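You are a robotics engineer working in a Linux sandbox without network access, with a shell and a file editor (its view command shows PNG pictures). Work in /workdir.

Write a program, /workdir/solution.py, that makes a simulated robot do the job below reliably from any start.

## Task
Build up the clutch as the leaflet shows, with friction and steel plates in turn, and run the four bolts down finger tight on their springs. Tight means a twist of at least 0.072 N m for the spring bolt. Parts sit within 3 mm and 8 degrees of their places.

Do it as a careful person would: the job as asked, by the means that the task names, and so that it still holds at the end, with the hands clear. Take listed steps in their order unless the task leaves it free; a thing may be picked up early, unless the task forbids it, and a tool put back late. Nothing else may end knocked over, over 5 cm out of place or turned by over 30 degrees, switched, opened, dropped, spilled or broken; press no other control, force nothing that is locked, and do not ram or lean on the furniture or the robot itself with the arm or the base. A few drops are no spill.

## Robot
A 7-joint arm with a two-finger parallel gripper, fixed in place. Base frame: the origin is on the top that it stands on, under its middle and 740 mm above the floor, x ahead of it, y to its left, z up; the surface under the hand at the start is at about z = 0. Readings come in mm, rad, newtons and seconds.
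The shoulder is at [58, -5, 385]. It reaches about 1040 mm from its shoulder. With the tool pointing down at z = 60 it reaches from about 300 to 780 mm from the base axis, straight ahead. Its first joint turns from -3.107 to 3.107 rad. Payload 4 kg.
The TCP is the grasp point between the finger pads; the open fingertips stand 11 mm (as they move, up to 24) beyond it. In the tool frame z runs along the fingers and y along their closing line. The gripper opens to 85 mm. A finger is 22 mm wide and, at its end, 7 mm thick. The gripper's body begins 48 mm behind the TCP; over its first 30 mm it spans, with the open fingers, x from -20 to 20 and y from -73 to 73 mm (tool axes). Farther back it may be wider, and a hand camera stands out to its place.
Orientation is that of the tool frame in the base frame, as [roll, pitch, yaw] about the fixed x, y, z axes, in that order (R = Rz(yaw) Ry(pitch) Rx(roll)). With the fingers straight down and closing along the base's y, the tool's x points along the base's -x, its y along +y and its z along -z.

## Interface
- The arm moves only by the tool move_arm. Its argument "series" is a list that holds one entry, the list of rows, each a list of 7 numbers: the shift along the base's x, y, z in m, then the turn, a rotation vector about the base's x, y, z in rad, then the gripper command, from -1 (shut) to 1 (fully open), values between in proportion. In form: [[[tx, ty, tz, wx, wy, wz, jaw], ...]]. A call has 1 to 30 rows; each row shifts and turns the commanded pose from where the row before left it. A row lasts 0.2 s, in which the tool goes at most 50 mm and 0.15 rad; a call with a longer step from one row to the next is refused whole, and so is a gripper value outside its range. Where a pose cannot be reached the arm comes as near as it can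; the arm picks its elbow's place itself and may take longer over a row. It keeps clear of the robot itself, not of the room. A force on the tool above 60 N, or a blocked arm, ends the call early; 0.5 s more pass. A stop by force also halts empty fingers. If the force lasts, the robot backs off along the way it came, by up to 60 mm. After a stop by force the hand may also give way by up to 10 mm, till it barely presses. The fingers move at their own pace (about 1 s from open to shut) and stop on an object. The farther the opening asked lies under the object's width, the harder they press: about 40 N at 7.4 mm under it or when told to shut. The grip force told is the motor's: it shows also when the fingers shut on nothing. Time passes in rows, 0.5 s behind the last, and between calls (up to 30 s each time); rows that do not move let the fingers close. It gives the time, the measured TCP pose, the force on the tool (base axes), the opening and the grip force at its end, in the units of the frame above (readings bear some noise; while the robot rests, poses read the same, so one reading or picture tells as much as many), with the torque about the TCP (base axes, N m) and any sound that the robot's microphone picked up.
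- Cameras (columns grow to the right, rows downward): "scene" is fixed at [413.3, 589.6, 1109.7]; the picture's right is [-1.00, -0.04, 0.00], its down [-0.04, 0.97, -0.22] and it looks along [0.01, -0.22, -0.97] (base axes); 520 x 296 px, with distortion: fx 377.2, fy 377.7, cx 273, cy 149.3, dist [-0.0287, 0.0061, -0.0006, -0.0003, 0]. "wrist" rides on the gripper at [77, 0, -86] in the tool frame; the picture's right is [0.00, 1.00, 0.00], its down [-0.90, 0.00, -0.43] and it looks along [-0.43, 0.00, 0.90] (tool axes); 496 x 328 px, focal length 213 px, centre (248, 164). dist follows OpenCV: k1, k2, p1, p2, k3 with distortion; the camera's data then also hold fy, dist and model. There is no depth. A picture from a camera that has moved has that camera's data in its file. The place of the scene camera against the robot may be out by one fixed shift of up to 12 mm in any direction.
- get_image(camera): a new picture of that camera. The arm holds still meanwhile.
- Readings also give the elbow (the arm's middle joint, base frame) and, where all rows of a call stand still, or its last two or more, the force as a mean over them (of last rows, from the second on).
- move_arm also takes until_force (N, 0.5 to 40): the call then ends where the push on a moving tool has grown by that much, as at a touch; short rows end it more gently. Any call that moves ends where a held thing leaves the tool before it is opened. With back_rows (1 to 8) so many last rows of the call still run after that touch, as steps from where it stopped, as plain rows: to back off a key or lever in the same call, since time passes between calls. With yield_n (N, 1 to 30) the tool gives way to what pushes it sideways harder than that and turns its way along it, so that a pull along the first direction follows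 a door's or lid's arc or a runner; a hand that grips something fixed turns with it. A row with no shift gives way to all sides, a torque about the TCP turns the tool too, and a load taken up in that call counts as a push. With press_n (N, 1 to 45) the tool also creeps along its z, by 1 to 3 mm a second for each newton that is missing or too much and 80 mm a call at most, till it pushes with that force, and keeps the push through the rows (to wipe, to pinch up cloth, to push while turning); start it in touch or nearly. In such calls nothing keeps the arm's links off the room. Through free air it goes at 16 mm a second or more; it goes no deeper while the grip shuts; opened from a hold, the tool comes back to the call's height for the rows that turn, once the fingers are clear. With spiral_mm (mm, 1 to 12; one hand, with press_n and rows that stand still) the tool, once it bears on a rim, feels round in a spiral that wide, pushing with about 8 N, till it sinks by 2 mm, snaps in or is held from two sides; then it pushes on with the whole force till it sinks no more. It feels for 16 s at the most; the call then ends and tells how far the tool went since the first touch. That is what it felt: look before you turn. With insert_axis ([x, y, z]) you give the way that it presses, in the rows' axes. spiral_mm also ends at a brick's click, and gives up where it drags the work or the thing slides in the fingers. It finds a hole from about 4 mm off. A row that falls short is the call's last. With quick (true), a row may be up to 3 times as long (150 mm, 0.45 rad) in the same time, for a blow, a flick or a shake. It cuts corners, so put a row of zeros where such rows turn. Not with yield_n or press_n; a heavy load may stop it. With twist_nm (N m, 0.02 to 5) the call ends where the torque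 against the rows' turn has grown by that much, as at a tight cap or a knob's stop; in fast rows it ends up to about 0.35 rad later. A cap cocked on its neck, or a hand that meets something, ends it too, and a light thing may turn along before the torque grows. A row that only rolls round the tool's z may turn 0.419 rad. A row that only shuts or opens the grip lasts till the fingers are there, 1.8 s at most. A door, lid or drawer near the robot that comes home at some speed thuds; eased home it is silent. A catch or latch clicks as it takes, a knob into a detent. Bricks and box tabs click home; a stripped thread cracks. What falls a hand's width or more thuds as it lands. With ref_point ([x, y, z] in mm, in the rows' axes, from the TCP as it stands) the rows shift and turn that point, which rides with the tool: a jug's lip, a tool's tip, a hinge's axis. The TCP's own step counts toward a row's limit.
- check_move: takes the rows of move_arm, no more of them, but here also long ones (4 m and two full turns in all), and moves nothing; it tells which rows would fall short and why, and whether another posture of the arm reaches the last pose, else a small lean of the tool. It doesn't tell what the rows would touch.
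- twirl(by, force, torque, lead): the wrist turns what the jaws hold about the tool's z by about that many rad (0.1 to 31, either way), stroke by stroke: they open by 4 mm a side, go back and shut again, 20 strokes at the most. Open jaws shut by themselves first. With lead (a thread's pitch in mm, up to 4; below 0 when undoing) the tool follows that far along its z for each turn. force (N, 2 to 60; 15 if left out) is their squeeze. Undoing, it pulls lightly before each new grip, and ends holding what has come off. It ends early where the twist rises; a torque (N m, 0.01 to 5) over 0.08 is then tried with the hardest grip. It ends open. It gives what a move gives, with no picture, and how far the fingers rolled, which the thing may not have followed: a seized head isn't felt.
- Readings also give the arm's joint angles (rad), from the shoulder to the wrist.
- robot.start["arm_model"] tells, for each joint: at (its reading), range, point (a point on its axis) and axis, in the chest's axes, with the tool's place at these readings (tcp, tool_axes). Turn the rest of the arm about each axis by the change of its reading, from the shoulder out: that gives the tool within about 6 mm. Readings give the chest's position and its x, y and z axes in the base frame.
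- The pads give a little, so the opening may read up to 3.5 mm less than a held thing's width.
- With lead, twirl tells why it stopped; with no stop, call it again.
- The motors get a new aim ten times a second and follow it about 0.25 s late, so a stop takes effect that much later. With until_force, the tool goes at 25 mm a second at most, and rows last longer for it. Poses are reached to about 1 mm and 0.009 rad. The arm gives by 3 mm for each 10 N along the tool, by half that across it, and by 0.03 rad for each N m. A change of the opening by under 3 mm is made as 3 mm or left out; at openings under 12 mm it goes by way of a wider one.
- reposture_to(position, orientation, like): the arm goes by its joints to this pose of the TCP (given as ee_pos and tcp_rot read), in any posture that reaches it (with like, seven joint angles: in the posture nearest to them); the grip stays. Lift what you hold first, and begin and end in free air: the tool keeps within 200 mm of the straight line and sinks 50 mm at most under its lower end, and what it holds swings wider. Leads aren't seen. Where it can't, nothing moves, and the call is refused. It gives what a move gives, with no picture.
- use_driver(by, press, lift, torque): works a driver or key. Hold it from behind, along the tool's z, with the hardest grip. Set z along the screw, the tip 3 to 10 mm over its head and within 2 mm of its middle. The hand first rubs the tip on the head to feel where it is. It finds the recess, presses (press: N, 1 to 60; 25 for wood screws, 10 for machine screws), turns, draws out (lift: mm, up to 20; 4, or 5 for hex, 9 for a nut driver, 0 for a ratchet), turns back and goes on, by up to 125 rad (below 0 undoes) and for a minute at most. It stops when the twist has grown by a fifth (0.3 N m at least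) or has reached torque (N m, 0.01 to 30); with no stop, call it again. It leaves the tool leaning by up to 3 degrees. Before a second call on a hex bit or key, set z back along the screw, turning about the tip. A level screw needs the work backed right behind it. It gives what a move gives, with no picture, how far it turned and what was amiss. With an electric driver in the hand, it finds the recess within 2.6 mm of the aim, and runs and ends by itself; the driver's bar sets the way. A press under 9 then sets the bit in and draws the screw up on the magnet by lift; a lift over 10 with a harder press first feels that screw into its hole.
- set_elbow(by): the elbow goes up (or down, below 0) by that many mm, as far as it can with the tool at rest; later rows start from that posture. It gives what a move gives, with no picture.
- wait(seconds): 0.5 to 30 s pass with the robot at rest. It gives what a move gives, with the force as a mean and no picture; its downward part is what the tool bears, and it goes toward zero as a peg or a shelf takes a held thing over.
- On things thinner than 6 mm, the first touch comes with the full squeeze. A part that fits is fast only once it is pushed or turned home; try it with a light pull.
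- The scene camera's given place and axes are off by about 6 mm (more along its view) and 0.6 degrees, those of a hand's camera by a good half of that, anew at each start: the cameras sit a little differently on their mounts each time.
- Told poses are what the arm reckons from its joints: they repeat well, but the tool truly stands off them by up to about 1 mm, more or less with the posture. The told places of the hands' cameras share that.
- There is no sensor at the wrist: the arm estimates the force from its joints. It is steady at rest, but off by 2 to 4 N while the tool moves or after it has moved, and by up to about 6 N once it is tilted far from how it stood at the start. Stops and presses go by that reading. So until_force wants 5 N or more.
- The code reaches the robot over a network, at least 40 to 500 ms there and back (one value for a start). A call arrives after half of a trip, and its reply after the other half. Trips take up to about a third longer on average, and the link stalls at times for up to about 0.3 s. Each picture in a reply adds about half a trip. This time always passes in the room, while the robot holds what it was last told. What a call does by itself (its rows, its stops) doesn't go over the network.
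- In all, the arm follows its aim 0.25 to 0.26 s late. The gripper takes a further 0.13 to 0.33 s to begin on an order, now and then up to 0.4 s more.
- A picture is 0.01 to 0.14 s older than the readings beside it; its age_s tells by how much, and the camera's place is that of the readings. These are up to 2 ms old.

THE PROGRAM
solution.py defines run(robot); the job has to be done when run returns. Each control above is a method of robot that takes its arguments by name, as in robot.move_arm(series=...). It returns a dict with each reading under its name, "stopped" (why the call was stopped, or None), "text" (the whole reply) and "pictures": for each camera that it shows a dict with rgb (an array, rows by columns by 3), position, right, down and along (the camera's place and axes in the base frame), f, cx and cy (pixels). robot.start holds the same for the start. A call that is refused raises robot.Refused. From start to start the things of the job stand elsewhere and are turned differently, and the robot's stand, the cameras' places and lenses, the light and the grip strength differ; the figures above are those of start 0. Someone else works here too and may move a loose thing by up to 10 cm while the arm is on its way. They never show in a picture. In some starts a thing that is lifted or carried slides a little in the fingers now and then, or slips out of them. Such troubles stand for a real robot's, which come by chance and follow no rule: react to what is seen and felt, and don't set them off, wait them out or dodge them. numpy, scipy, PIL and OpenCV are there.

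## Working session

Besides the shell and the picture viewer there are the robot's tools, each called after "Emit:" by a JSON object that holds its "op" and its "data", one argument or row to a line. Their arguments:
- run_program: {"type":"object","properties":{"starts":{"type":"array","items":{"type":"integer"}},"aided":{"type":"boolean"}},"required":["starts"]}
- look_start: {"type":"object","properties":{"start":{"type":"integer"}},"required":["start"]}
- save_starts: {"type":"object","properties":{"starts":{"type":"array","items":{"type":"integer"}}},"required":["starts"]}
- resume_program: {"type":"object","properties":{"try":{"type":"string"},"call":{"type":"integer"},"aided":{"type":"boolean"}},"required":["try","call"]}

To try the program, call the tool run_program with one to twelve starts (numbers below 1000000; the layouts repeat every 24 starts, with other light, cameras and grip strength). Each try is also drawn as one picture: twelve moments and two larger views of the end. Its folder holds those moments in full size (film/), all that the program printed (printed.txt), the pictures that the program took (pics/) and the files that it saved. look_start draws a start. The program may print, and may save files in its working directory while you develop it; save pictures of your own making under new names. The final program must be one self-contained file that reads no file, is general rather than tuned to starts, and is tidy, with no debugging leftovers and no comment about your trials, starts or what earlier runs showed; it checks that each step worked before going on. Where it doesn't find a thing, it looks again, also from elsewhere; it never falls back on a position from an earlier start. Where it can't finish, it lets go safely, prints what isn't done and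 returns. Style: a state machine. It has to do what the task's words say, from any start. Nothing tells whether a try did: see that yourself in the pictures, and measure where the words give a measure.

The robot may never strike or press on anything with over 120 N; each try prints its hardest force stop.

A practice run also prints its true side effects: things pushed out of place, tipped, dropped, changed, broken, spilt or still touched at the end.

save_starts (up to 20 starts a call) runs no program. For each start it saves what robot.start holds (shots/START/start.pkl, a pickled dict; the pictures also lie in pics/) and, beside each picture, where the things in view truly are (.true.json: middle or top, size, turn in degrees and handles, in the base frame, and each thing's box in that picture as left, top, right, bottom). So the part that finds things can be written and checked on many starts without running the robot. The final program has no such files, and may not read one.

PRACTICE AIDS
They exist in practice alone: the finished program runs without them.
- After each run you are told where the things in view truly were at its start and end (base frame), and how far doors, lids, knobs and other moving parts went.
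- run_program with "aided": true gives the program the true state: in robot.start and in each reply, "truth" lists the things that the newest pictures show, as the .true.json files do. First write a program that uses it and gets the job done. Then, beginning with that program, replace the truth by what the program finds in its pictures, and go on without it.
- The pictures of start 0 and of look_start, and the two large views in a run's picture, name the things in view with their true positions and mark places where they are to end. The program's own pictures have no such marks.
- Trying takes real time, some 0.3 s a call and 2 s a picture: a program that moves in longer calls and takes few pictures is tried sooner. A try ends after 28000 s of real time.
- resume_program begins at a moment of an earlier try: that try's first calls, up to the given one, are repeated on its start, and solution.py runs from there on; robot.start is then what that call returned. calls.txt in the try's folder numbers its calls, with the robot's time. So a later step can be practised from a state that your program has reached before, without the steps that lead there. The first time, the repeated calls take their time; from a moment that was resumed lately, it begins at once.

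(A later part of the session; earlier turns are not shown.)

Emit:
{"op": "run_program", "data": {
  "starts": [96,97,98,99,100,101,102,103,104,105,106,107],
  "aided": true
}}

```text
start 96: the program ran to its end; ended at 911 s after 378 calls; force stops 0; side effects: none; picture: runs/025_start96/film.png
truly, at the start (base frame, mm): friction plate middle [780.0, 346.0, 14.0], turned -158.0 degrees; steel plate middle [193.0, 429.0, 13.0], turned -176.0 degrees; friction plate middle [624.0, 348.0, 14.0], turned -158.0 degrees; steel plate middle [46.0, 447.0, 18.0], turned -155.0 degrees; friction plate middle [778.0, 190.0, 14.0], turned -158.0 degrees; steel plate middle [173.0, 274.0, 13.0], turned -132.0 degrees; friction plate middle [622.0, 192.0, 14.0], turned -158.0 degrees; clutch pressure plate middle [18.0, 405.0, 21.0], turned 125.0 degrees; release bearing middle [292.0, 399.0, 24.0], turned -175.0 degrees; lifter pin middle [512.0, 299.0, 12.0], turned -117.0 degrees; clutch spring middle [475.0, 414.0, 34.0], turned -175.0 degrees; clutch spring middle [429.0, 410.0, 34.0], turned -175.0 degrees; clutch spring middle [383.0, 406.0, 34.0], turned -175.0 degrees; clutch spring middle [338.0, 402.0, 34.0], turned -175.0 degrees; spring bolt middle [402.0, 103.0, 10.0], turned -148.0 degrees; spring bolt middle [347.0, 136.0, 10.0], turned -103.0 degrees
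truly, at the end (base frame, mm): friction plate middle [780.0, 346.0, 14.0], turned -158.0 degrees; steel plate middle [390.0, 169.0, 41.0], turned 165.0 degrees; steel plate middle [386.0, 224.0, 69.0], turned 23.0 degrees; friction plate middle [778.0, 190.0, 14.0], turned -158.0 degrees; friction plate middle [390.0, 230.0, 48.0], turned -180.0 degrees; clutch pressure plate middle [309.0, 560.0, 9.0], turned 150.0 degrees; release bearing middle [292.0, 399.0, 24.0], turned -175.0 degrees; lifter pin middle [512.0, 299.0, 12.0], turned -117.0 degrees; clutch spring middle [475.0, 414.0, 34.0], turned -175.0 degrees; clutch spring middle [429.0, 410.0, 34.0], turned -175.0 degrees; clutch spring middle [383.0, 406.0, 34.0], turned -175.0 degrees; clutch spring middle [338.0, 402.0, 34.0], turned -175.0 degrees; spring bolt middle [402.0, 103.0, 10.0], turned -148.0 degrees; spring bolt middle [347.0, 135.0, 10.0], turned -103.0 degrees; spring bolt middle [434.0, 127.0, 10.0], turned -85.0 degrees; clutch leaflet middle [355.0, -23.0, 133.0], turned 179.0 degrees

start 97: the program ran to its end; ended at 1037 s after 579 calls; force stops 0; side effects: none; picture: runs/025_start97/film.png
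truly, at the start (base frame, mm): friction plate middle [178.0, 837.0, 14.0], turned -86.0 degrees; steel plate middle [192.0, 232.0, 13.0], turned -77.0 degrees; friction plate middle [128.0, 689.0, 14.0], turned -86.0 degrees; steel plate middle [199.0, 84.0, 13.0], turned -55.0 degrees; friction plate middle [326.0, 788.0, 14.0], turned -86.0 degrees; steel plate middle [348.0, 239.0, 13.0], turned -33.0 degrees; friction plate middle [276.0, 640.0, 14.0], turned -86.0 degrees; clutch pressure plate middle [287.0, 39.0, 22.0], turned 68.0 degrees; release bearing middle [140.0, 340.0, 24.0], turned -89.0 degrees; lifter pin middle [424.0, 521.0, 12.0], turned 126.0 degrees; spring bolt middle [407.0, 350.0, 10.0], turned 151.0 degrees; spring bolt middle [309.0, 553.0, 10.0], turned -161.0 degrees; spring bolt middle [53.0, 402.0, 10.0], turned 55.0 degrees; spring bolt middle [257.0, 348.0, 12.0], turned -103.0 degrees; clutch leaflet middle [577.0, 430.0, 133.0], turned -90.0 degrees; steel plate rest middle [273.0, 162.0, 6.0], turned -88.0 degrees
truly, at the end (base frame, mm): friction plate middle [320.0, 440.0, 57.0], turned -180.0 degrees; friction plate middle [320.0, 440.0, 43.0], turned -90.0 degrees; friction plate middle [320.0, 440.0, 52.0], turned -46.0 degrees; friction plate middle [320.0, 440.0, 48.0], turned -90.0 degrees; clutch pressure plate middle [320.0, 441.0, 67.0], turned 90.0 degrees; release bearing middle [282.0, 465.0, 68.0], turned -86.0 degrees; clutch spring middle [135.0, 524.0, 34.0], turned -89.0 degrees; clutch spring middle [136.0, 478.0, 34.0], turned -89.0 degrees; clutch spring middle [137.0, 432.0, 34.0], turned -89.0 degrees; clutch spring middle [138.0, 386.0, 34.0], turned -89.0 degrees; spring bolt middle [407.0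, 350.0, 10.0], turned 151.0 degrees; spring bolt middle [309.0, 553.0, 10.0], turned -161.0 degrees; spring bolt middle [53.0, 402.0, 10.0], turned 55.0 degrees; spring bolt middle [257.0, 348.0, 12.0], turned -103.0 degrees; spring block middle [160.0, 432.0, 14.0], turned -89.0 degrees; steel plate rest middle [273.0, 162.0, 6.0], turned -88.0 degrees

start 98: the program ran to its end; ended at 1120 s after 517 calls; force stops 0; side effects: none; picture: runs/025_start98/film.png
truly, at the start (base frame, mm): friction plate middle [739.0, -232.0, 14.0], turned -161.0 degrees; steel plate middle [112.0, -230.0, 13.0], turned -165.0 degrees; friction plate middle [583.0, -222.0, 14.0], turned -161.0 degrees; steel plate middle [-36.0, -239.0, 13.0], turned -143.0 degrees; friction plate middle [728.0, -388.0, 14.0], turned -161.0 degrees; steel plate middle [122.0, -385.0, 13.0], turned -121.0 degrees; friction plate middle [572.0, -377.0, 14.0], turned -161.0 degrees; clutch pressure plate middle [44.0, -480.0, 9.0], turned -3.0 degrees; release bearing middle [248.0, -147.0, 24.0], turned -180.0 degrees; lifter pin middle [359.0, -48.0, 12.0], turned 50.0 degrees; clutch spring middle [432.0, -147.0, 34.0], turned 180.0 degrees; clutch spring middle [386.0, -147.0, 34.0], turned 180.0 degrees; clutch spring middle [340.0, -147.0, 34.0], turned 180.0 degrees; clutch spring middle [294.0, -147.0, 34.0], turned 180.0 degrees; spring bolt middle [450.0, -356.0, 10.0], turned 133.0 degrees; spring bolt middle [254.0, -71.0, 10.0], turned 86.0 degrees
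truly, at the end (base frame, mm): friction plate middle [340.0, -320.0, 57.0], turned 135.0 degrees; steel plate middle [340.0, -320.0, 50.0], turned -59.0 degrees; steel plate middle [340.0, -321.0, 55.0], turned -150.0 degrees; friction plate middle [340.0, -320.0, 52.0], turned -135.0 degrees; clutch pressure plate middle [512.0, -324.0, 18.0], turned 171.0 degrees; release bearing middle [248.0, -147.0, 24.0], turned -180.0 degrees; lifter pin middle [359.0, -48.0, 12.0], turned 50.0 degrees; clutch spring middle [432.0, -147.0, 34.0], turned 180.0 degrees; clutch spring middle [386.0, -147.0, 34.0], turned 180.0 degrees; clutch spring middle [340.0, -147.0, 34.0], turned 180.0 degrees; clutch spring middle [294.0, -147.0, 34.0], turned 180.0 degrees; spring bolt middle [254.0, -71.0, 10.0], turned 86.0 degrees; spring bolt middle [551.0, -92.0, 10.0], turned 22.0 degrees; spring bolt middle [402.0, -49.0, 10.0], turned -14.0 degrees; spring block middle [340.0, -170.0, 14.0], turned -180.0 degrees; clutch leaflet middle [340.0, -574.0, 133.0], turned 180.0 degrees

start 99: the program ran to its end; ended at 2958 s after 1428 calls; force stops 0; side effects: none; picture: runs/025_start99/film.png
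truly, at the start (base frame, mm): friction plate middle [766.0, 377.0, 14.0], turned -120.0 degrees; steel plate middle [317.0, -40.0, 13.0], turned -129.0 degrees; friction plate middle [641.0, 283.0, 14.0], turned -120.0 degrees; steel plate middle [204.0, -136.0, 13.0], turned -107.0 degrees; friction plate middle [860.0, 253.0, 14.0], turned -120.0 degrees; steel plate middle [418.0, -159.0, 13.0], turned -85.0 degrees; friction plate middle [735.0, 159.0, 14.0], turned -120.0 degrees; clutch pressure plate middle [383.0, -120.0, 23.0], turned -95.0 degrees; release bearing middle [350.0, 71.0, 24.0], turned -135.0 degrees; lifter pin middle [344.0, 239.0, 12.0], turned 134.0 degrees; clutch spring middle [480.0, 201.0, 34.0], turned -135.0 degrees; clutch spring middle [448.0, 169.0, 34.0], turned -135.0 degrees; clutch spring middle [415.0, 136.0, 34.0], turned -135.0 degrees; clutch spring middle [383.0, 104.0, 34.0], turned -135.0 degrees; spring bolt middle [607.0, -94.0, 10.0], turned -39.0 degrees; spring bolt middle [554.0, 127.0, 10.0], turned 157.0 degrees
truly, at the end (base frame, mm): friction plate middle [537.0, 14.0, 57.0], turned -45.0 degrees; friction plate middle [537.0, 14.0, 43.0], turned -90.0 degrees; friction plate middle [537.0, 14.0, 52.0], turned 134.0 degrees; friction plate middle [537.0, 14.0, 48.0], turned -135.0 degrees; clutch pressure plate middle [537.0, 14.0, 67.0], turned -45.0 degrees; release bearing middle [537.0, 14.0, 76.0], turned 24.0 degrees; lifter pin middle [537.0, 14.0, 79.0], turned -11.0 degrees; clutch spring middle [510.0, 14.0, 77.0], turned -64.0 degrees; clutch spring middle [566.0, 14.0, 77.0], turned 57.0 degrees; clutch spring middle [538.0, -14.0, 77.0], turned 123.0 degrees; spring bolt middle [608.0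, -94.0, 10.0], turned -38.0 degrees; spring bolt middle [537.0, 42.0, 89.0], turned -1.0 degrees; spring bolt middle [407.0, 268.0, 7.0], turned -138.0 degrees; spring bolt middle [571.0, -10.0, 73.0], turned 60.0 degrees; clutch leaflet middle [661.0, -220.0, 133.0], turned -136.0 degrees; spring block middle [434.0, 124.0, 14.0], turned -132.0 degrees

start 100: the program ran to its end; ended at 788 s after 342 calls; force stops 0; side effects: none; picture: runs/025_start100/film.png
truly, at the start (base frame, mm): friction plate middle [241.0, 811.0, 14.0], turned -87.0 degrees; steel plate middle [263.0, 162.0, 13.0], turned -73.0 degrees; friction plate middle [189.0, 664.0, 14.0], turned -87.0 degrees; steel plate middle [278.0, 15.0, 13.0], turned -51.0 degrees; friction plate middle [388.0, 759.0, 14.0], turned -87.0 degrees; steel plate middle [418.0, 178.0, 13.0], turned -29.0 degrees; friction plate middle [336.0, 612.0, 14.0], turned -87.0 degrees; clutch pressure plate middle [311.0, 100.0, 23.0], turned 87.0 degrees; release bearing middle [206.0, 279.0, 24.0], turned -89.0 degrees; lifter pin middle [348.0, 321.0, 20.0], turned -169.0 degrees; clutch spring middle [201.0, 463.0, 34.0], turned -89.0 degrees; clutch spring middle [202.0, 417.0, 34.0], turned -89.0 degrees; clutch spring middle [203.0, 371.0, 34.0], turned -89.0 degrees; clutch spring middle [205.0, 325.0, 34.0], turned -89.0 degrees; spring bolt middle [497.0, 370.0, 10.0], turned 8.0 degrees; spring bolt middle [404.0, 505.0, 10.0], turned 123.0 degrees
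truly, at the end (base frame, mm): friction plate middle [241.0, 811.0, 14.0], turned -87.0 degrees; steel plate middle [436.0, 390.0, 35.0], turned -90.0 degrees; friction plate middle [370.0, 390.0, 44.0], turned -90.0 degrees; steel plate middle [372.0, 391.0, 62.0], turned 39.0 degrees; friction plate middle [388.0, 759.0, 14.0], turned -87.0 degrees; steel plate middle [369.0, 390.0, 46.0], turned -30.0 degrees; friction plate middle [369.0, 390.0, 49.0], turned 0.0 degrees; clutch pressure plate middle [61.0, 490.0, 9.0], turned 180.0 degrees; release bearing middle [206.0, 279.0, 24.0], turned -89.0 degrees; lifter pin middle [348.0, 321.0, 20.0], turned -169.0 degrees; spring bolt middle [497.0, 370.0, 10.0], turned 8.0 degrees; spring bolt middle [404.0, 505.0, 10.0], turned 123.0 degrees; spring bolt middle [280.0, 348.0, 12.0], turned -159.0 degrees; spring block middle [226.0, 372.0, 14.0], turned -89.0 degrees; clutch leaflet middle [626.0, 377.0, 133.0], turned -89.0 degrees; steel plate rest middle [348.0, 96.0, 6.0], turned -84.0 degrees

start 101: the program ran to its end; ended at 845 s after 452 calls; force stops 0; side effects: none; picture: runs/025_start101/film.png
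truly, at the start (base frame, mm): friction plate middle [257.0, 839.0, 14.0], turned -84.0 degrees; steel plate middle [218.0, 199.0, 13.0], turned -69.0 degrees; friction plate middle [213.0, 689.0, 14.0], turned -84.0 degrees; steel plate middle [243.0, 53.0, 13.0], turned -47.0 degrees; friction plate middle [407.0, 794.0, 14.0], turned -84.0 degrees; steel plate middle [372.0, 226.0, 13.0], turned -25.0 degrees; friction plate middle [362.0, 645.0, 14.0], turned -84.0 degrees; clutch pressure plate middle [387.0, 125.0, 22.0], turned 135.0 degrees; release bearing middle [197.0, 348.0, 24.0], turned -90.0 degrees; lifter pin middle [483.0, 367.0, 12.0], turned 49.0 degrees; clutch spring middle [197.0, 532.0, 34.0], turned -90.0 degrees; clutch spring middle [197.0, 486.0, 34.0], turned -90.0 degrees; clutch spring middle [197.0, 440.0, 34.0], turned -90.0 degrees; clutch spring middle [197.0, 394.0, 34.0], turned -90.0 degrees; spring bolt middle [86.0, 568.0, 10.0], turned 45.0 degrees; spring bolt middle [66.0, 458.0, 10.0], turned 157.0 degrees
truly, at the end (base frame, mm): friction plate middle [370.0, 440.0, 57.0], turned 180.0 degrees; friction plate middle [370.0, 440.0, 43.0], turned -45.0 degrees; steel plate middle [370.0, 440.0, 55.0], turned -60.0 degrees; friction plate middle [370.0, 440.0, 52.0], turned -90.0 degrees; friction plate middle [370.0, 440.0, 48.0], turned -89.0 degrees; clutch pressure plate middle [463.0, 346.0, 10.0], turned -27.0 degrees; release bearing middle [197.0, 348.0, 24.0], turned -90.0 degrees; clutch spring middle [197.0, 532.0, 34.0], turned -90.0 degrees; clutch spring middle [195.0, 486.0, 34.0], turned -80.0 degrees; clutch spring middle [197.0, 440.0, 34.0], turned -90.0 degrees; clutch spring middle [197.0, 394.0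, 34.0], turned -90.0 degrees; spring bolt middle [86.0, 568.0, 10.0], turned 45.0 degrees; spring bolt middle [66.0, 458.0, 10.0], turned 157.0 degrees; spring bolt middle [302.0, 340.0, 10.0], turned -163.0 degrees; spring bolt middle [410.0, 298.0, 10.0], turned -130.0 degrees; clutch leaflet middle [614.0, 470.0, 133.0], turned -92.0 degrees

start 102: the program ran to its end; ended at 4132 s after 1427 calls; force stops 0; side effects: none; picture: runs/025_start102/film.png
truly, at the start (base frame, mm): friction plate middle [258.0, 813.0, 14.0], turned -71.0 degrees; steel plate middle [190.0, 215.0, 13.0], turned -71.0 degrees; friction plate middle [250.0, 657.0, 14.0], turned -71.0 degrees; steel plate middle [211.0, 68.0, 13.0], turned -49.0 degrees; friction plate middle [414.0, 804.0, 14.0], turned -71.0 degrees; steel plate middle [344.0, 237.0, 13.0], turned -27.0 degrees; friction plate middle [405.0, 649.0, 14.0], turned -71.0 degrees; clutch pressure plate middle [455.0, 78.0, 9.0], turned -22.0 degrees; release bearing middle [197.0, 348.0, 24.0], turned -90.0 degrees; lifter pin middle [157.0, 415.0, 12.0], turned 117.0 degrees; clutch spring middle [197.0, 532.0, 34.0], turned -90.0 degrees; clutch spring middle [197.0, 486.0, 34.0], turned -90.0 degrees; clutch spring middle [197.0, 440.0, 34.0], turned -90.0 degrees; clutch spring middle [197.0, 394.0, 34.0], turned -90.0 degrees; spring bolt middle [109.0, 573.0, 10.0], turned -171.0 degrees; spring bolt middle [92.0, 382.0, 10.0], turned -159.0 degrees
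truly, at the end (base frame, mm): friction plate middle [370.0, 440.0, 57.0], turned 0.0 degrees; clutch pressure plate middle [370.0, 440.0, 67.0], turned -1.0 degrees; release bearing middle [369.0, 440.0, 76.0], turned -58.0 degrees; lifter pin middle [369.0, 440.0, 79.0], turned 119.0 degrees; clutch spring middle [350.0, 420.0, 76.0], turned -67.0 degrees; clutch spring middle [389.0, 420.0, 76.0], turned -47.0 degrees; clutch spring middle [350.0, 459.0, 77.0], turned -151.0 degrees; clutch spring middle [390.0, 459.0, 77.0], turned -11.0 degrees; spring bolt middle [350.0, 460.0, 89.0], turned -45.0 degrees; spring bolt middle [390.0, 420.0, 88.0], turned 25.0 degrees; spring bolt middle [395.0, 482.0, 73.0], turned 107.0 degrees; spring bolt middle [350.0, 420.0, 88.0], turned 38.0 degrees; spring block middle [220.0, 440.0, 14.0], turned -90.0 degrees; clutch leaflet middle [621.0, 463.0, 133.0], turned -89.0 degrees; steel plate rest middle [277.0, 158.0, 6.0], turned -82.0 degrees; friction plate rest middle [330.0, 734.0, 6.0], turned -94.0 degrees

start 103: the program ran to its end; ended at 1256 s after 591 calls; force stops 0; side effects: none; picture: runs/025_start103/film.png
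truly, at the start (base frame, mm): friction plate middle [16.0, 259.0, 14.0], turned 12.0 degrees; steel plate middle [644.0, 174.0, 13.0], turned 17.0 degrees; friction plate middle [170.0, 232.0, 14.0], turned 12.0 degrees; steel plate middle [791.0, 189.0, 13.0], turned 39.0 degrees; friction plate middle [43.0, 413.0, 14.0], turned 12.0 degrees; steel plate middle [628.0, 329.0, 13.0], turned 61.0 degrees; friction plate middle [197.0, 385.0, 14.0], turned 12.0 degrees; clutch pressure plate middle [656.0, 257.0, 23.0], turned 121.0 degrees; release bearing middle [502.0, 197.0, 24.0], turned 0.0 degrees; lifter pin middle [318.0, 286.0, 12.0], turned 161.0 degrees; clutch spring middle [318.0, 197.0, 34.0], turned 0.0 degrees; clutch spring middle [364.0, 197.0, 34.0], turned 0.0 degrees; clutch spring middle [410.0, 197.0, 34.0], turned 0.0 degrees; clutch spring middle [456.0, 197.0, 34.0], turned 0.0 degrees; spring bolt middle [303.0, 139.0, 10.0], turned -114.0 degrees; spring bolt middle [519.0, 341.0, 10.0], turned 147.0 degrees
truly, at the end (base frame, mm): friction plate middle [410.0, 370.0, 57.0], turned -90.0 degrees; clutch pressure plate middle [410.0, 370.0, 67.0], turned 90.0 degrees; release bearing middle [367.0, 368.0, 67.0], turned 26.0 degrees; lifter pin middle [318.0, 286.0, 12.0], turned 161.0 degrees; clutch spring middle [318.0, 197.0, 34.0], turned 0.0 degrees; clutch spring middle [364.0, 197.0, 34.0], turned 0.0 degrees; clutch spring middle [410.0, 197.0, 34.0], turned 0.0 degrees; clutch spring middle [456.0, 197.0, 34.0], turned 0.0 degrees; spring bolt middle [519.0, 341.0, 10.0], turned 147.0 degrees; mainshaft middle [905.0, 435.0, 51.0], turned 0.0 degrees; countershaft middle [955.0, 435.0, 51.0], turned 0.0 degrees; kick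 pinion middle [915.0, 350.0, 5.0], turned 0.0 degrees; shift drum middle [1010.0, 435.0, 46.0], turned 0.0 degrees; shaft block middle [985.0, 435.0, 9.0], turned 0.0 degrees; shift fork middle [975.0, 309.0, 8.0], turned 90.0 degrees; kick spindle middle [1065.0, 435.0, 58.0], turned 0.0 degrees

start 104: the program ran to its end; ended at 2063 s after 987 calls; force stops 0; side effects: none; picture: runs/025_start104/film.png
truly, at the start (base frame, mm): friction plate middle [206.0, 200.0, 14.0], turned -43.0 degrees; steel plate middle [554.0, -321.0, 13.0], turned -34.0 degrees; friction plate middle [270.0, 58.0, 14.0], turned -43.0 degrees; steel plate middle [660.0, -425.0, 13.0], turned -12.0 degrees; friction plate middle [348.0, 265.0, 14.0], turned -43.0 degrees; steel plate middle [664.0, -209.0, 13.0], turned 10.0 degrees; friction plate middle [412.0, 123.0, 14.0], turned -43.0 degrees; clutch pressure plate middle [660.0, -441.0, 23.0], turned 52.0 degrees; release bearing middle [494.0, -216.0, 24.0], turned -45.0 degrees; lifter pin middle [336.0, -222.0, 12.0], turned -52.0 degrees; clutch spring middle [364.0, -86.0, 34.0], turned -45.0 degrees; clutch spring middle [397.0, -118.0, 34.0], turned -45.0 degrees; clutch spring middle [429.0, -151.0, 34.0], turned -45.0 degrees; clutch spring middle [462.0, -183.0, 34.0], turned -45.0 degrees; spring bolt middle [535.0, 53.0, 18.0], turned -111.0 degrees; spring bolt middle [623.0, 67.0, 10.0], turned -30.0 degrees
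truly, at the end (base frame, mm): friction plate middle [552.0, -28.0, 57.0], turned -45.0 degrees; friction plate middle [551.0, -28.0, 43.0], turned -45.0 degrees; friction plate middle [552.0, -28.0, 52.0], turned -45.0 degrees; friction plate middle [552.0, -28.0, 48.0], turned -91.0 degrees; clutch pressure plate middle [552.0, -28.0, 67.0], turned 45.0 degrees; release bearing middle [552.0, -28.0, 76.0], turned -56.0 degrees; lifter pin middle [552.0, -29.0, 79.0], turned 23.0 degrees; clutch spring middle [551.0, -57.0, 77.0], turned -105.0 degrees; clutch spring middle [579.0, -28.0, 77.0], turned -7.0 degrees; clutch spring middle [523.0, -28.0, 77.0], turned -14.0 degrees; clutch spring middle [552.0, 0.0, 77.0], turned 11.0 degrees; spring bolt middle [540.0, 45.0, 18.0], turned -65.0 degrees; spring bolt middle [629.0, 14.0, 10.0], turned -64.0 degrees; spring bolt middle [522.0, 4.0, 73.0], turned -136.0 degrees; spring bolt middle [569.0, 148.0, 10.0], turned 18.0 degrees; clutch leaflet middle [735.0, 157.0, 133.0], turned -46.0 degrees

start 105: the program ran to its end; ended at 703 s after 378 calls; force stops 0; side effects: none; picture: runs/025_start105/film.png
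truly, at the start (base frame, mm): friction plate middle [131.0, 292.0, 14.0], turned -35.0 degrees; steel plate middle [506.0, -204.0, 13.0], turned -39.0 degrees; friction plate middle [214.0, 160.0, 14.0], turned -35.0 degrees; steel plate middle [602.0, -316.0, 13.0], turned -17.0 degrees; friction plate middle [263.0, 375.0, 14.0], turned -35.0 degrees; steel plate middle [625.0, -103.0, 13.0], turned 5.0 degrees; friction plate middle [346.0, 243.0, 14.0], turned -35.0 degrees; clutch pressure plate middle [547.0, -216.0, 23.0], turned 145.0 degrees; release bearing middle [424.0, -150.0, 24.0], turned -43.0 degrees; clutch spring middle [290.0, -24.0, 34.0], turned -43.0 degrees; clutch spring middle [324.0, -56.0, 34.0], turned -43.0 degrees; clutch spring middle [357.0, -87.0, 34.0], turned -43.0 degrees; clutch spring middle [391.0, -119.0, 34.0], turned -43.0 degrees; spring bolt middle [374.0, -211.0, 10.0], turned 5.0 degrees; spring bolt middle [425.0, 182.0, 10.0], turned -164.0 degrees; spring bolt middle [632.0, 52.0, 10.0], turned 22.0 degrees
truly, at the end (base frame, mm): friction plate middle [481.0, 43.0, 57.0], turned 0.0 degrees; clutch pressure plate middle [481.0, 42.0, 67.0], turned -45.0 degrees; release bearing middle [446.0, 17.0, 67.0], turned -3.0 degrees; lifter pin middle [266.0, -79.0, 12.0], turned -97.0 degrees; clutch spring middle [290.0, -24.0, 34.0], turned -43.0 degrees; clutch spring middle [324.0, -56.0, 34.0], turned -43.0 degrees; clutch spring middle [357.0, -87.0, 34.0], turned -43.0 degrees; clutch spring middle [391.0, -119.0, 34.0], turned -43.0 degrees; spring bolt middle [374.0, -211.0, 10.0], turned 5.0 degrees; spring bolt middle [201.0, -112.0, 10.0], turned -147.0 degrees; spring bolt middle [417.0, 195.0,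 10.0], turned 134.0 degrees; spring block middle [373.0, -70.0, 14.0], turned -43.0 degrees; clutch leaflet middle [690.0, 202.0, 133.0], turned -45.0 degrees; steel plate rest middle [614.0, -210.0, 6.0], turned -50.0 degrees; friction plate rest middle [236.0, 268.0, 6.0], turned -58.0 degrees

start 106: the program ran to its end; ended at 1986 s after 838 calls; force stops 0; side effects: none; picture: runs/025_start106/film.png
truly, at the start (base frame, mm): friction plate middle [291.0, 693.0, 14.0], turned -73.0 degrees; steel plate middle [265.0, 82.0, 13.0], turned -81.0 degrees; friction plate middle [276.0, 537.0, 14.0], turned -73.0 degrees; steel plate middle [260.0, -66.0, 19.0], turned -60.0 degrees; friction plate middle [446.0, 678.0, 14.0], turned -73.0 degrees; steel plate middle [421.0, 77.0, 13.0], turned -37.0 degrees; friction plate middle [431.0, 522.0, 14.0], turned -73.0 degrees; clutch pressure plate middle [306.0, -73.0, 20.0], turned -50.0 degrees; release bearing middle [197.0, 198.0, 24.0], turned -90.0 degrees; lifter pin middle [479.0, 314.0, 12.0], turned 166.0 degrees; clutch spring middle [197.0, 382.0, 34.0], turned -90.0 degrees; clutch spring middle [197.0, 336.0, 34.0], turned -90.0 degrees; clutch spring middle [197.0, 290.0, 34.0], turned -90.0 degrees; clutch spring middle [197.0, 244.0, 34.0], turned -90.0 degrees; spring bolt middle [112.0, 249.0, 10.0], turned -34.0 degrees; spring bolt middle [116.0, 300.0, 10.0], turned 25.0 degrees
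truly, at the end (base frame, mm): friction plate middle [370.0, 290.0, 57.0], turned 135.0 degrees; friction plate middle [370.0, 290.0, 52.0], turned -45.0 degrees; clutch pressure plate middle [370.0, 290.0, 67.0], turned -90.0 degrees; release bearing middle [370.0, 291.0, 76.0], turned -76.0 degrees; lifter pin middle [370.0, 291.0, 79.0], turned -48.0 degrees; clutch spring middle [389.0, 270.0, 77.0], turned 166.0 degrees; clutch spring middle [335.0, 284.0, 72.0], turned 145.0 degrees; clutch spring middle [350.0, 310.0, 77.0], turned 167.0 degrees; spring bolt middle [112.0, 249.0, 10.0], turned -34.0 degrees; spring bolt middle [116.0, 300.0, 10.0], turned 25.0 degrees; spring bolt middle [85.0, 378.0, 10.0], turned -91.0 degrees; spring bolt middle [285.0, 279.0, 10.0], turned 76.0 degrees; spring block middle [220.0, 290.0, 14.0], turned -90.0 degrees; steel plate rest middle [340.0, 5.0, 6.0], turned -92.0 degrees; friction plate rest middle [361.0, 607.0, 6.0], turned -96.0 degrees; clutch leaflet middle [625.0, 306.0, 133.0], turned -90.0 degrees

start 107: the program ran to its end; ended at 859 s after 400 calls; force stops 0; side effects: none; picture: runs/025_start107/film.png
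truly, at the start (base frame, mm): friction plate middle [346.0, -760.0, 14.0], turned 110.0 degrees; steel plate middle [416.0, -187.0, 13.0], turned 96.0 degrees; friction plate middle [353.0, -604.0, 14.0], turned 110.0 degrees; steel plate middle [430.0, -40.0, 13.0], turned 118.0 degrees; friction plate middle [190.0, -753.0, 14.0], turned 110.0 degrees; steel plate middle [261.0, -173.0, 13.0], turned 140.0 degrees; friction plate middle [197.0, -597.0, 14.0], turned 110.0 degrees; clutch pressure plate middle [393.0, 53.0, 17.0], turned -86.0 degrees; release bearing middle [403.0, -298.0, 24.0], turned 90.0 degrees; lifter pin middle [525.0, -430.0, 12.0], turned -171.0 degrees; clutch spring middle [403.0, -482.0, 34.0], turned 90.0 degrees; clutch spring middle [403.0, -436.0, 34.0], turned 90.0 degrees; clutch spring middle [403.0, -390.0, 34.0], turned 90.0 degrees; clutch spring middle [403.0, -344.0, 34.0], turned 90.0 degrees; spring bolt middle [529.0, -389.0, 10.0], turned -5.0 degrees; spring bolt middle [146.0, -260.0, 10.0], turned 140.0 degrees
truly, at the end (base frame, mm): friction plate middle [230.0, -390.0, 57.0], turned -135.0 degrees; steel plate middle [229.0, -390.0, 55.0], turned 61.0 degrees; clutch pressure plate middle [232.0, -376.0, 96.0], turned 89.0 degrees; release bearing middle [403.0, -298.0, 24.0], turned 90.0 degrees; lifter pin middle [525.0, -430.0, 12.0], turned -171.0 degrees; clutch spring middle [404.0, -483.0, 34.0], turned 95.0 degrees; clutch spring middle [404.0, -436.0, 34.0], turned 93.0 degrees; clutch spring middle [403.0, -390.0, 34.0], turned 90.0 degrees; clutch spring middle [403.0, -344.0, 34.0], turned 90.0 degrees; spring bolt middle [529.0, -389.0, 10.0], turned -5.0 degrees; spring bolt middle [146.0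, -260.0, 10.0], turned 140.0 degrees; spring bolt middle [492.0, -573.0, 10.0], turned -139.0 degrees; spring bolt middle [540.0, -339.0, 10.0], turned -64.0 degrees; spring block middle [380.0, -390.0, 14.0], turned 90.0 degrees; clutch leaflet middle [-30.0, -390.0, 133.0], turned 89.0 degrees; friction plate rest middle [271.0, -678.0, 6.0], turned 87.0 degrees
```

```bash
cd /workdir && ls && wc -l src/*.py && cat summ.py && cat lg.py && cat x6.py && cat dev3.py && cat devbase.py
```

```text
build.py
cks.py
dev1.py
dev2.py
dev3.py
devbase.py
e1.py
e2.py
e3.py
e4.py
exp.py
g1.pkl
g2.pkl
geo.py
hold.pkl
known.py
lg.py
lib.py
mock.py
p1.py
p2.py
p3.py
p4.py
p5.py
p6.py
p7.py
pics
rp.pkl
runs
shots
solution.py
src
src_015
src_016
src_023
src_024
start0
sub.py
summ.py
t1.py
t10.py
t11.py
t12.py
t13.py
t14.py
t15.py
t16.py
t17.py
t18.py
t19.py
t2.py
t20.py
t21.py
t22.py
t23.py
t24.py
t25.py
t26.py
t27.py
t28.py
t29.py
t3.py
t30.py
t31.py
t32.py
t33.py
t4.py
t5.py
t6.py
t7.py
t8.py
t9.py
util.py
v
x1.py
x2.py
x3.py
x4.py
x5.py
x6.py
   217 src/a_base.py
   322 src/b_arm.py
   360 src/c_vision.py
   167 src/d_shapes.py
   304 src/e_parts.py
   231 src/f_bench.py
   192 src/g_eyes.py
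   209 src/h_plan.py
   202 src/i_hand.py
   305 src/j_job.py
  2509 total
import sys,glob,re,collections
run=sys.argv[1]
for d in sorted(glob.glob(f'runs/{run}_start*'),key=lambda d:int(d.split('start')[1])):
    s=d.split('start')[1]
    if len(sys.argv)>2 and s not in sys.argv[2:]: continue
    L=[l.rstrip() for l in open(d+'/printed.txt') if l.strip()]
    C=collections.OrderedDict()
    for i,l in enumerate(L):
        if l.startswith('Trouble'):
            p=L[i-1]; m=re.match(r"(#\d+/\d+) \S+ !! (\w+) \('?([a-z]*)[^,]*, (\d+)\)",p)
            k=(m.group(2),m.group(4),l[9:90]) if m else ('?','?',l[9:90])
            C.setdefault(k,[]).append(m.group(1) if m else '')
        if re.search(r' check .* False False',l): C.setdefault(('check','',l.split(' check ')[1]),[]).append(l.split()[0])
        if '!!BUG' in l: C.setdefault(('BUG','',''),[]).append(str(i))
    end=[l for l in L if ' end ' in l]
    print(s,'OK' if any(l.startswith('The clutch is') for l in L) else 'FAIL',end[-1] if end else '')
    for k,v in C.items(): print('    ',*k,v[0],'x%d'%len(v) if len(v)>1 else '')
import sys,re
run,s,a,b=sys.argv[1],sys.argv[2],int(sys.argv[3]),int(sys.argv[4]); on=False
for l in open(f'runs/{run}_start{s}/printed.txt'):
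    m=re.match(r'#(\d+)/',l)
    if m: on=a<=int(m.group(1))<=b
    if on and l.strip() and not (len(sys.argv)>5 and re.search(sys.argv[5],l)): print(re.sub(r'^(#\S+) \d+s',r'\1',l.rstrip()).replace('clutch ','').replace(' plate','').replace('release ','').replace('lifter ','')[:170])
# chaos: parts are let fall near the basket
_put=Hand.put; DONE=set(); RNG=np.random.default_rng(START); PATIENCE=14
def put(self,part,grip,target):
    n=len(self.bench.fitted()); arm=self.arm
    if target.name=='basket' and n not in DONE:
        DONE.add(n); plate=part.kind in PLATES
        if RNG.random()<((0.85,0.3)[START%2] if plate else (0.35,0.6)[START%2]):
            _,choice=Planner(arm,self.bench,part).best_goal(grip.pinch,grip.hold,replace(target,drop=target.drop+2.5,lean=target.lean+.2))
            if choice:
                goal=choice[0]; off=heading(RNG.uniform(0,2*PI))*(RNG.uniform(10,100) if plate else RNG.uniform(3,55))
                if plate and self.bench.basket.local(goal.p+off)[1]<-50: off=-off
                low=min(goal(part.kind.points())[:,2].min(),(goal@grip.hold)(finger_points(20))[:,2].min())
                arm.travel((goal@grip.hold).shifted(off+(target.top-low+RNG.uniform(16,40))*UP))
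                note('inject',part.kind.name,self.bench.basket.local(goal.p+off))
                self.let_go(grip.pinch.width+12); arm.set_jaws(0); raise Dropped('injected')
    return _put(self,part,grip,target)
Hand.put=put
_ch=Job.choose
def ch(self):
    if self.arm.reading['time']>3600: note('timeup'); return None
    return _ch(self)
ch.__name__='choose'; Job.choose=ch
START=int(os.getcwd().split('start')[-1].split('_')[0]) if 'start' in os.getcwd() else -1
def _wrap(name):
    f=getattr(Job,name)
    def g(self):
        TAG[0]=(name,self.part.kind.name if self.part else '',len(self.bench.fitted())); t0=_time.time()
        if name=='choose': save(self)
        try: nxt=f(self)
        except Trouble as e:
            note('!!',name,TAG[0][1:],'tcp',self.bench.basket.local(self.arm.pose.p) if self.bench.basket else '','w',self.arm.opening,self.arm.stopped[:80]); raise
        except Exception: print('!!BUG',traceback.format_exc()); raise
        b=self.bench.basket; part=self.part
        if name=='learn':
            LOG[-1]['basket']=(b.p,b.R,self.eyes.mount.p,self.eyes.mount.R); LOG[-1]['more']=(self.bench.leaflet.p,self.bench.leaflet.R,self.bench.block.p,self.bench.block.R)
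            saveov(self)
        if name in ('learn','search'): note(name,[(p.kind.name[:3],b.local(p.middle).round().astype(int).tolist()) for p in self.bench.loose() if name=='learn' or p.kind is self.steps_left[0]])
        if name=='inspect':
            note('=====',len(self.bench.fitted()),part.kind.name,b.local(part.middle),'tilt %.0f'%np.degrees(part.pose.tilt),len(self.pictures)); tr(part.kind.name,b,part.middle,20)
        if name=='plan':
            grip=self.grip; note('plan',self.target.name,np.degrees(self.target.poses[0].tilt),'w',grip.pinch.width,grip.gape,'lean',np.degrees(lean_of(grip.start.R@grip.hold.R)),grip.hold.local(grip.pinch.frame.p),'t',_time.time()-t0)
        if name=='check':
            note('check',part.kind.name,part.fitted,part.tight,nxt.__name__)
            if not part.fitted: tr(part.kind.name,b,part.middle,25)
        return nxt
    g.__name__=name; setattr(Job,name,g)
for _n in 'learn choose search inspect plan pick put check ease tighten dropped recover finish give_up'.split(): _wrap(_n)
def saveov(job):
    pickle.dump([(p.rgb.astype(np.uint8),p.told.p,p.told.R,p.focal,p.centre,p.tool.p,p.tool.R,p.opening) for p in job.bench.overview],open('ov.pkl','wb'))
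def save(job):
    b=job.bench
    CK[CALLS[0]]=dict(fix=[(x.p,x.R) for x in (b.basket,b.leaflet,b.block,job.eyes.mount)],mat=job.eyes.mat,parts=[(p.kind.name,p.pose.p,p.pose.R,p.measured,p.fitted,p.tight) for p in b.parts],jaw=job.arm.jaw,model=job.arm.robot.start,time=job.arm.reading['time'],hints={k.name:v for k,v in job.hints.items()},rests=list(b.rests))
    CK[CALLS[0]]['model']={k:v for k,v in job.arm.robot.start.items() if k in ('arm_model','chest position','chest axes','ee_pos','tcp_rot','grip_width')}
    pickle.dump(CK,open('ck.pkl','wb')); pickle.dump(LOG,open('log.pkl','wb'))
CK={}
def restore(robot,run,call):
    d=f'/workdir/runs/{run}_start{START}'; c=pickle.load(open(d+'/ck.pkl','rb'))[call]
    robot.start=c['model']; job=Job(robot); b=job.bench; job.arm.call('wait',seconds=0.5); CALLS[0]+=call
    b.basket,b.leaflet,b.block,job.eyes.mount=[Pose(*x) for x in c['fix']]; job.eyes.mat=c['mat']; b.headroom=24; job.arm.jaw=c['jaw']; b.rests=c.get('rests',[])
    K={k.name:k for k in KINDS}; b.parts=[Part(K[n],Pose(p,R),*m) for n,p,R,*m in c['parts']]; job.hints={K[k]:v for k,v in c['hints'].items()}
    b.overview=[Picture(dict(rgb=rgb,position=p,right=R[:,0],down=R[:,1],along=R[:,2],f=f[0],cx=cc[0],cy=cc[1]),job.eyes.mount,Pose(tp,tR),o,c['mat']) for rgb,p,R,f,cc,tp,tR,o in pickle.load(open(d+'/ov.pkl','rb'))]
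    saveov(job); return job
RESUME=None
def body(robot):
    job=restore(robot,*RESUME) if RESUME else Job(robot); ARM[0]=job.arm; JOB.append(job)
    job.run(job.choose if RESUME else job.learn); note('end',len(job.bench.fitted()),'cpu',_time.process_time())
JOB=[]
import pickle, time as _time, sys, os, traceback
LOG=[]; TAG=['']; CALLS=[0]; ARM=[None]
np.set_printoptions(suppress=True,linewidth=220,precision=3)
def _f(v):
    if isinstance(v,np.ndarray):
        v=v.ravel()
        if len(v)==6: return '[%.1f %.1f %.1f | %.1f %.1f %.1f]'%(*v[:3],*np.degrees(v[3:]))
        return '['+' '.join('%.1f'%x for x in v)+']'
    if isinstance(v,(float,np.floating)): return '%.2f'%v
    return str(v)
def note(*a): print('#%d/%d %.0fs'%(CALLS[0],len(LOG)-1,ARM[0].reading['time'] if ARM[0] else 0),*[_f(v) for v in a])
_snap=Eyes.snap; LAST=[None]
def snap(self):
    p=_snap(self); r=LAST[0]; data=r["pictures"]["wrist"]
    LOG.append(dict(data={k:v for k,v in data.items() if k!='rgb'},tool=(p.tool.p,p.tool.R),opening=self.arm.opening,mount=(self.mount.p,self.mount.R),mat=self.mat,truth=r.get('truth'),q=self.arm.joints,time=self.arm.reading['time'],tag=TAG[0],call=CALLS[0]))
    return p
Eyes.snap=snap
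class Proxy:
    def __init__(s,r): s._r=r; s.start=r.start; s.Refused=r.Refused
    def __getattr__(s,n):
        f=getattr(s._r,n)
        def g(**k):
            CALLS[0]+=1; LAST[0]=f(**k); return LAST[0]
        return g
def run(robot):
    try: body(Proxy(robot))
    except Exception: print(traceback.format_exc())
    pickle.dump(LOG,open('log.pkl','wb'))
    print('\n'*40+' '*3000)
def pr(arm,tag=''):
    r=arm.reading; note(tag,r['ee_pos'],r['tcp_rot'],'w',r['grip_width'],r['grasp_force'],'F',r['contact_force'],'M',r['moment'],(r['stopped'] or '')[:90],{k:v for k,v in r.items() if k not in ('stopped','text','time','ee_pos','tcp_rot','contact_force','moment','grip_width','grasp_force','joint angles','elbow',"joints allow a turn about the tool's z of",'chest position','chest axes','truth','pictures') and not k.startswith('stopped') and not k.startswith('hardest')} or '')
def tr(name,b,near=None,d=70,src=None):
    out=[t for t in (src or LOG[-1]).get('truth') or [] if name in t['name'] and (near is None or flat_distance(t['centre'],near)<d)]
    for t in out: print('      T',t['name'],_f(b.local(t['centre'])),'yaw %.0f'%wrap(t['yaw']-np.degrees(b.yaw),360),'tilt',t['tilt'])
    return out
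_call=Arm.call
def call(self,control,**k):
    try: return _call(self,control,**k)
    except NoWay as e:
        if control=='reposture_to': print('#%d REFUSED'%CALLS[0],np.round(self.joints,2).tolist(),np.round(k['like'],2).tolist(),self.pose.p.round().tolist(),np.round(k['position']).tolist(),self.load is not None,str(e)[25:70])
        raise
Arm.call=call
```

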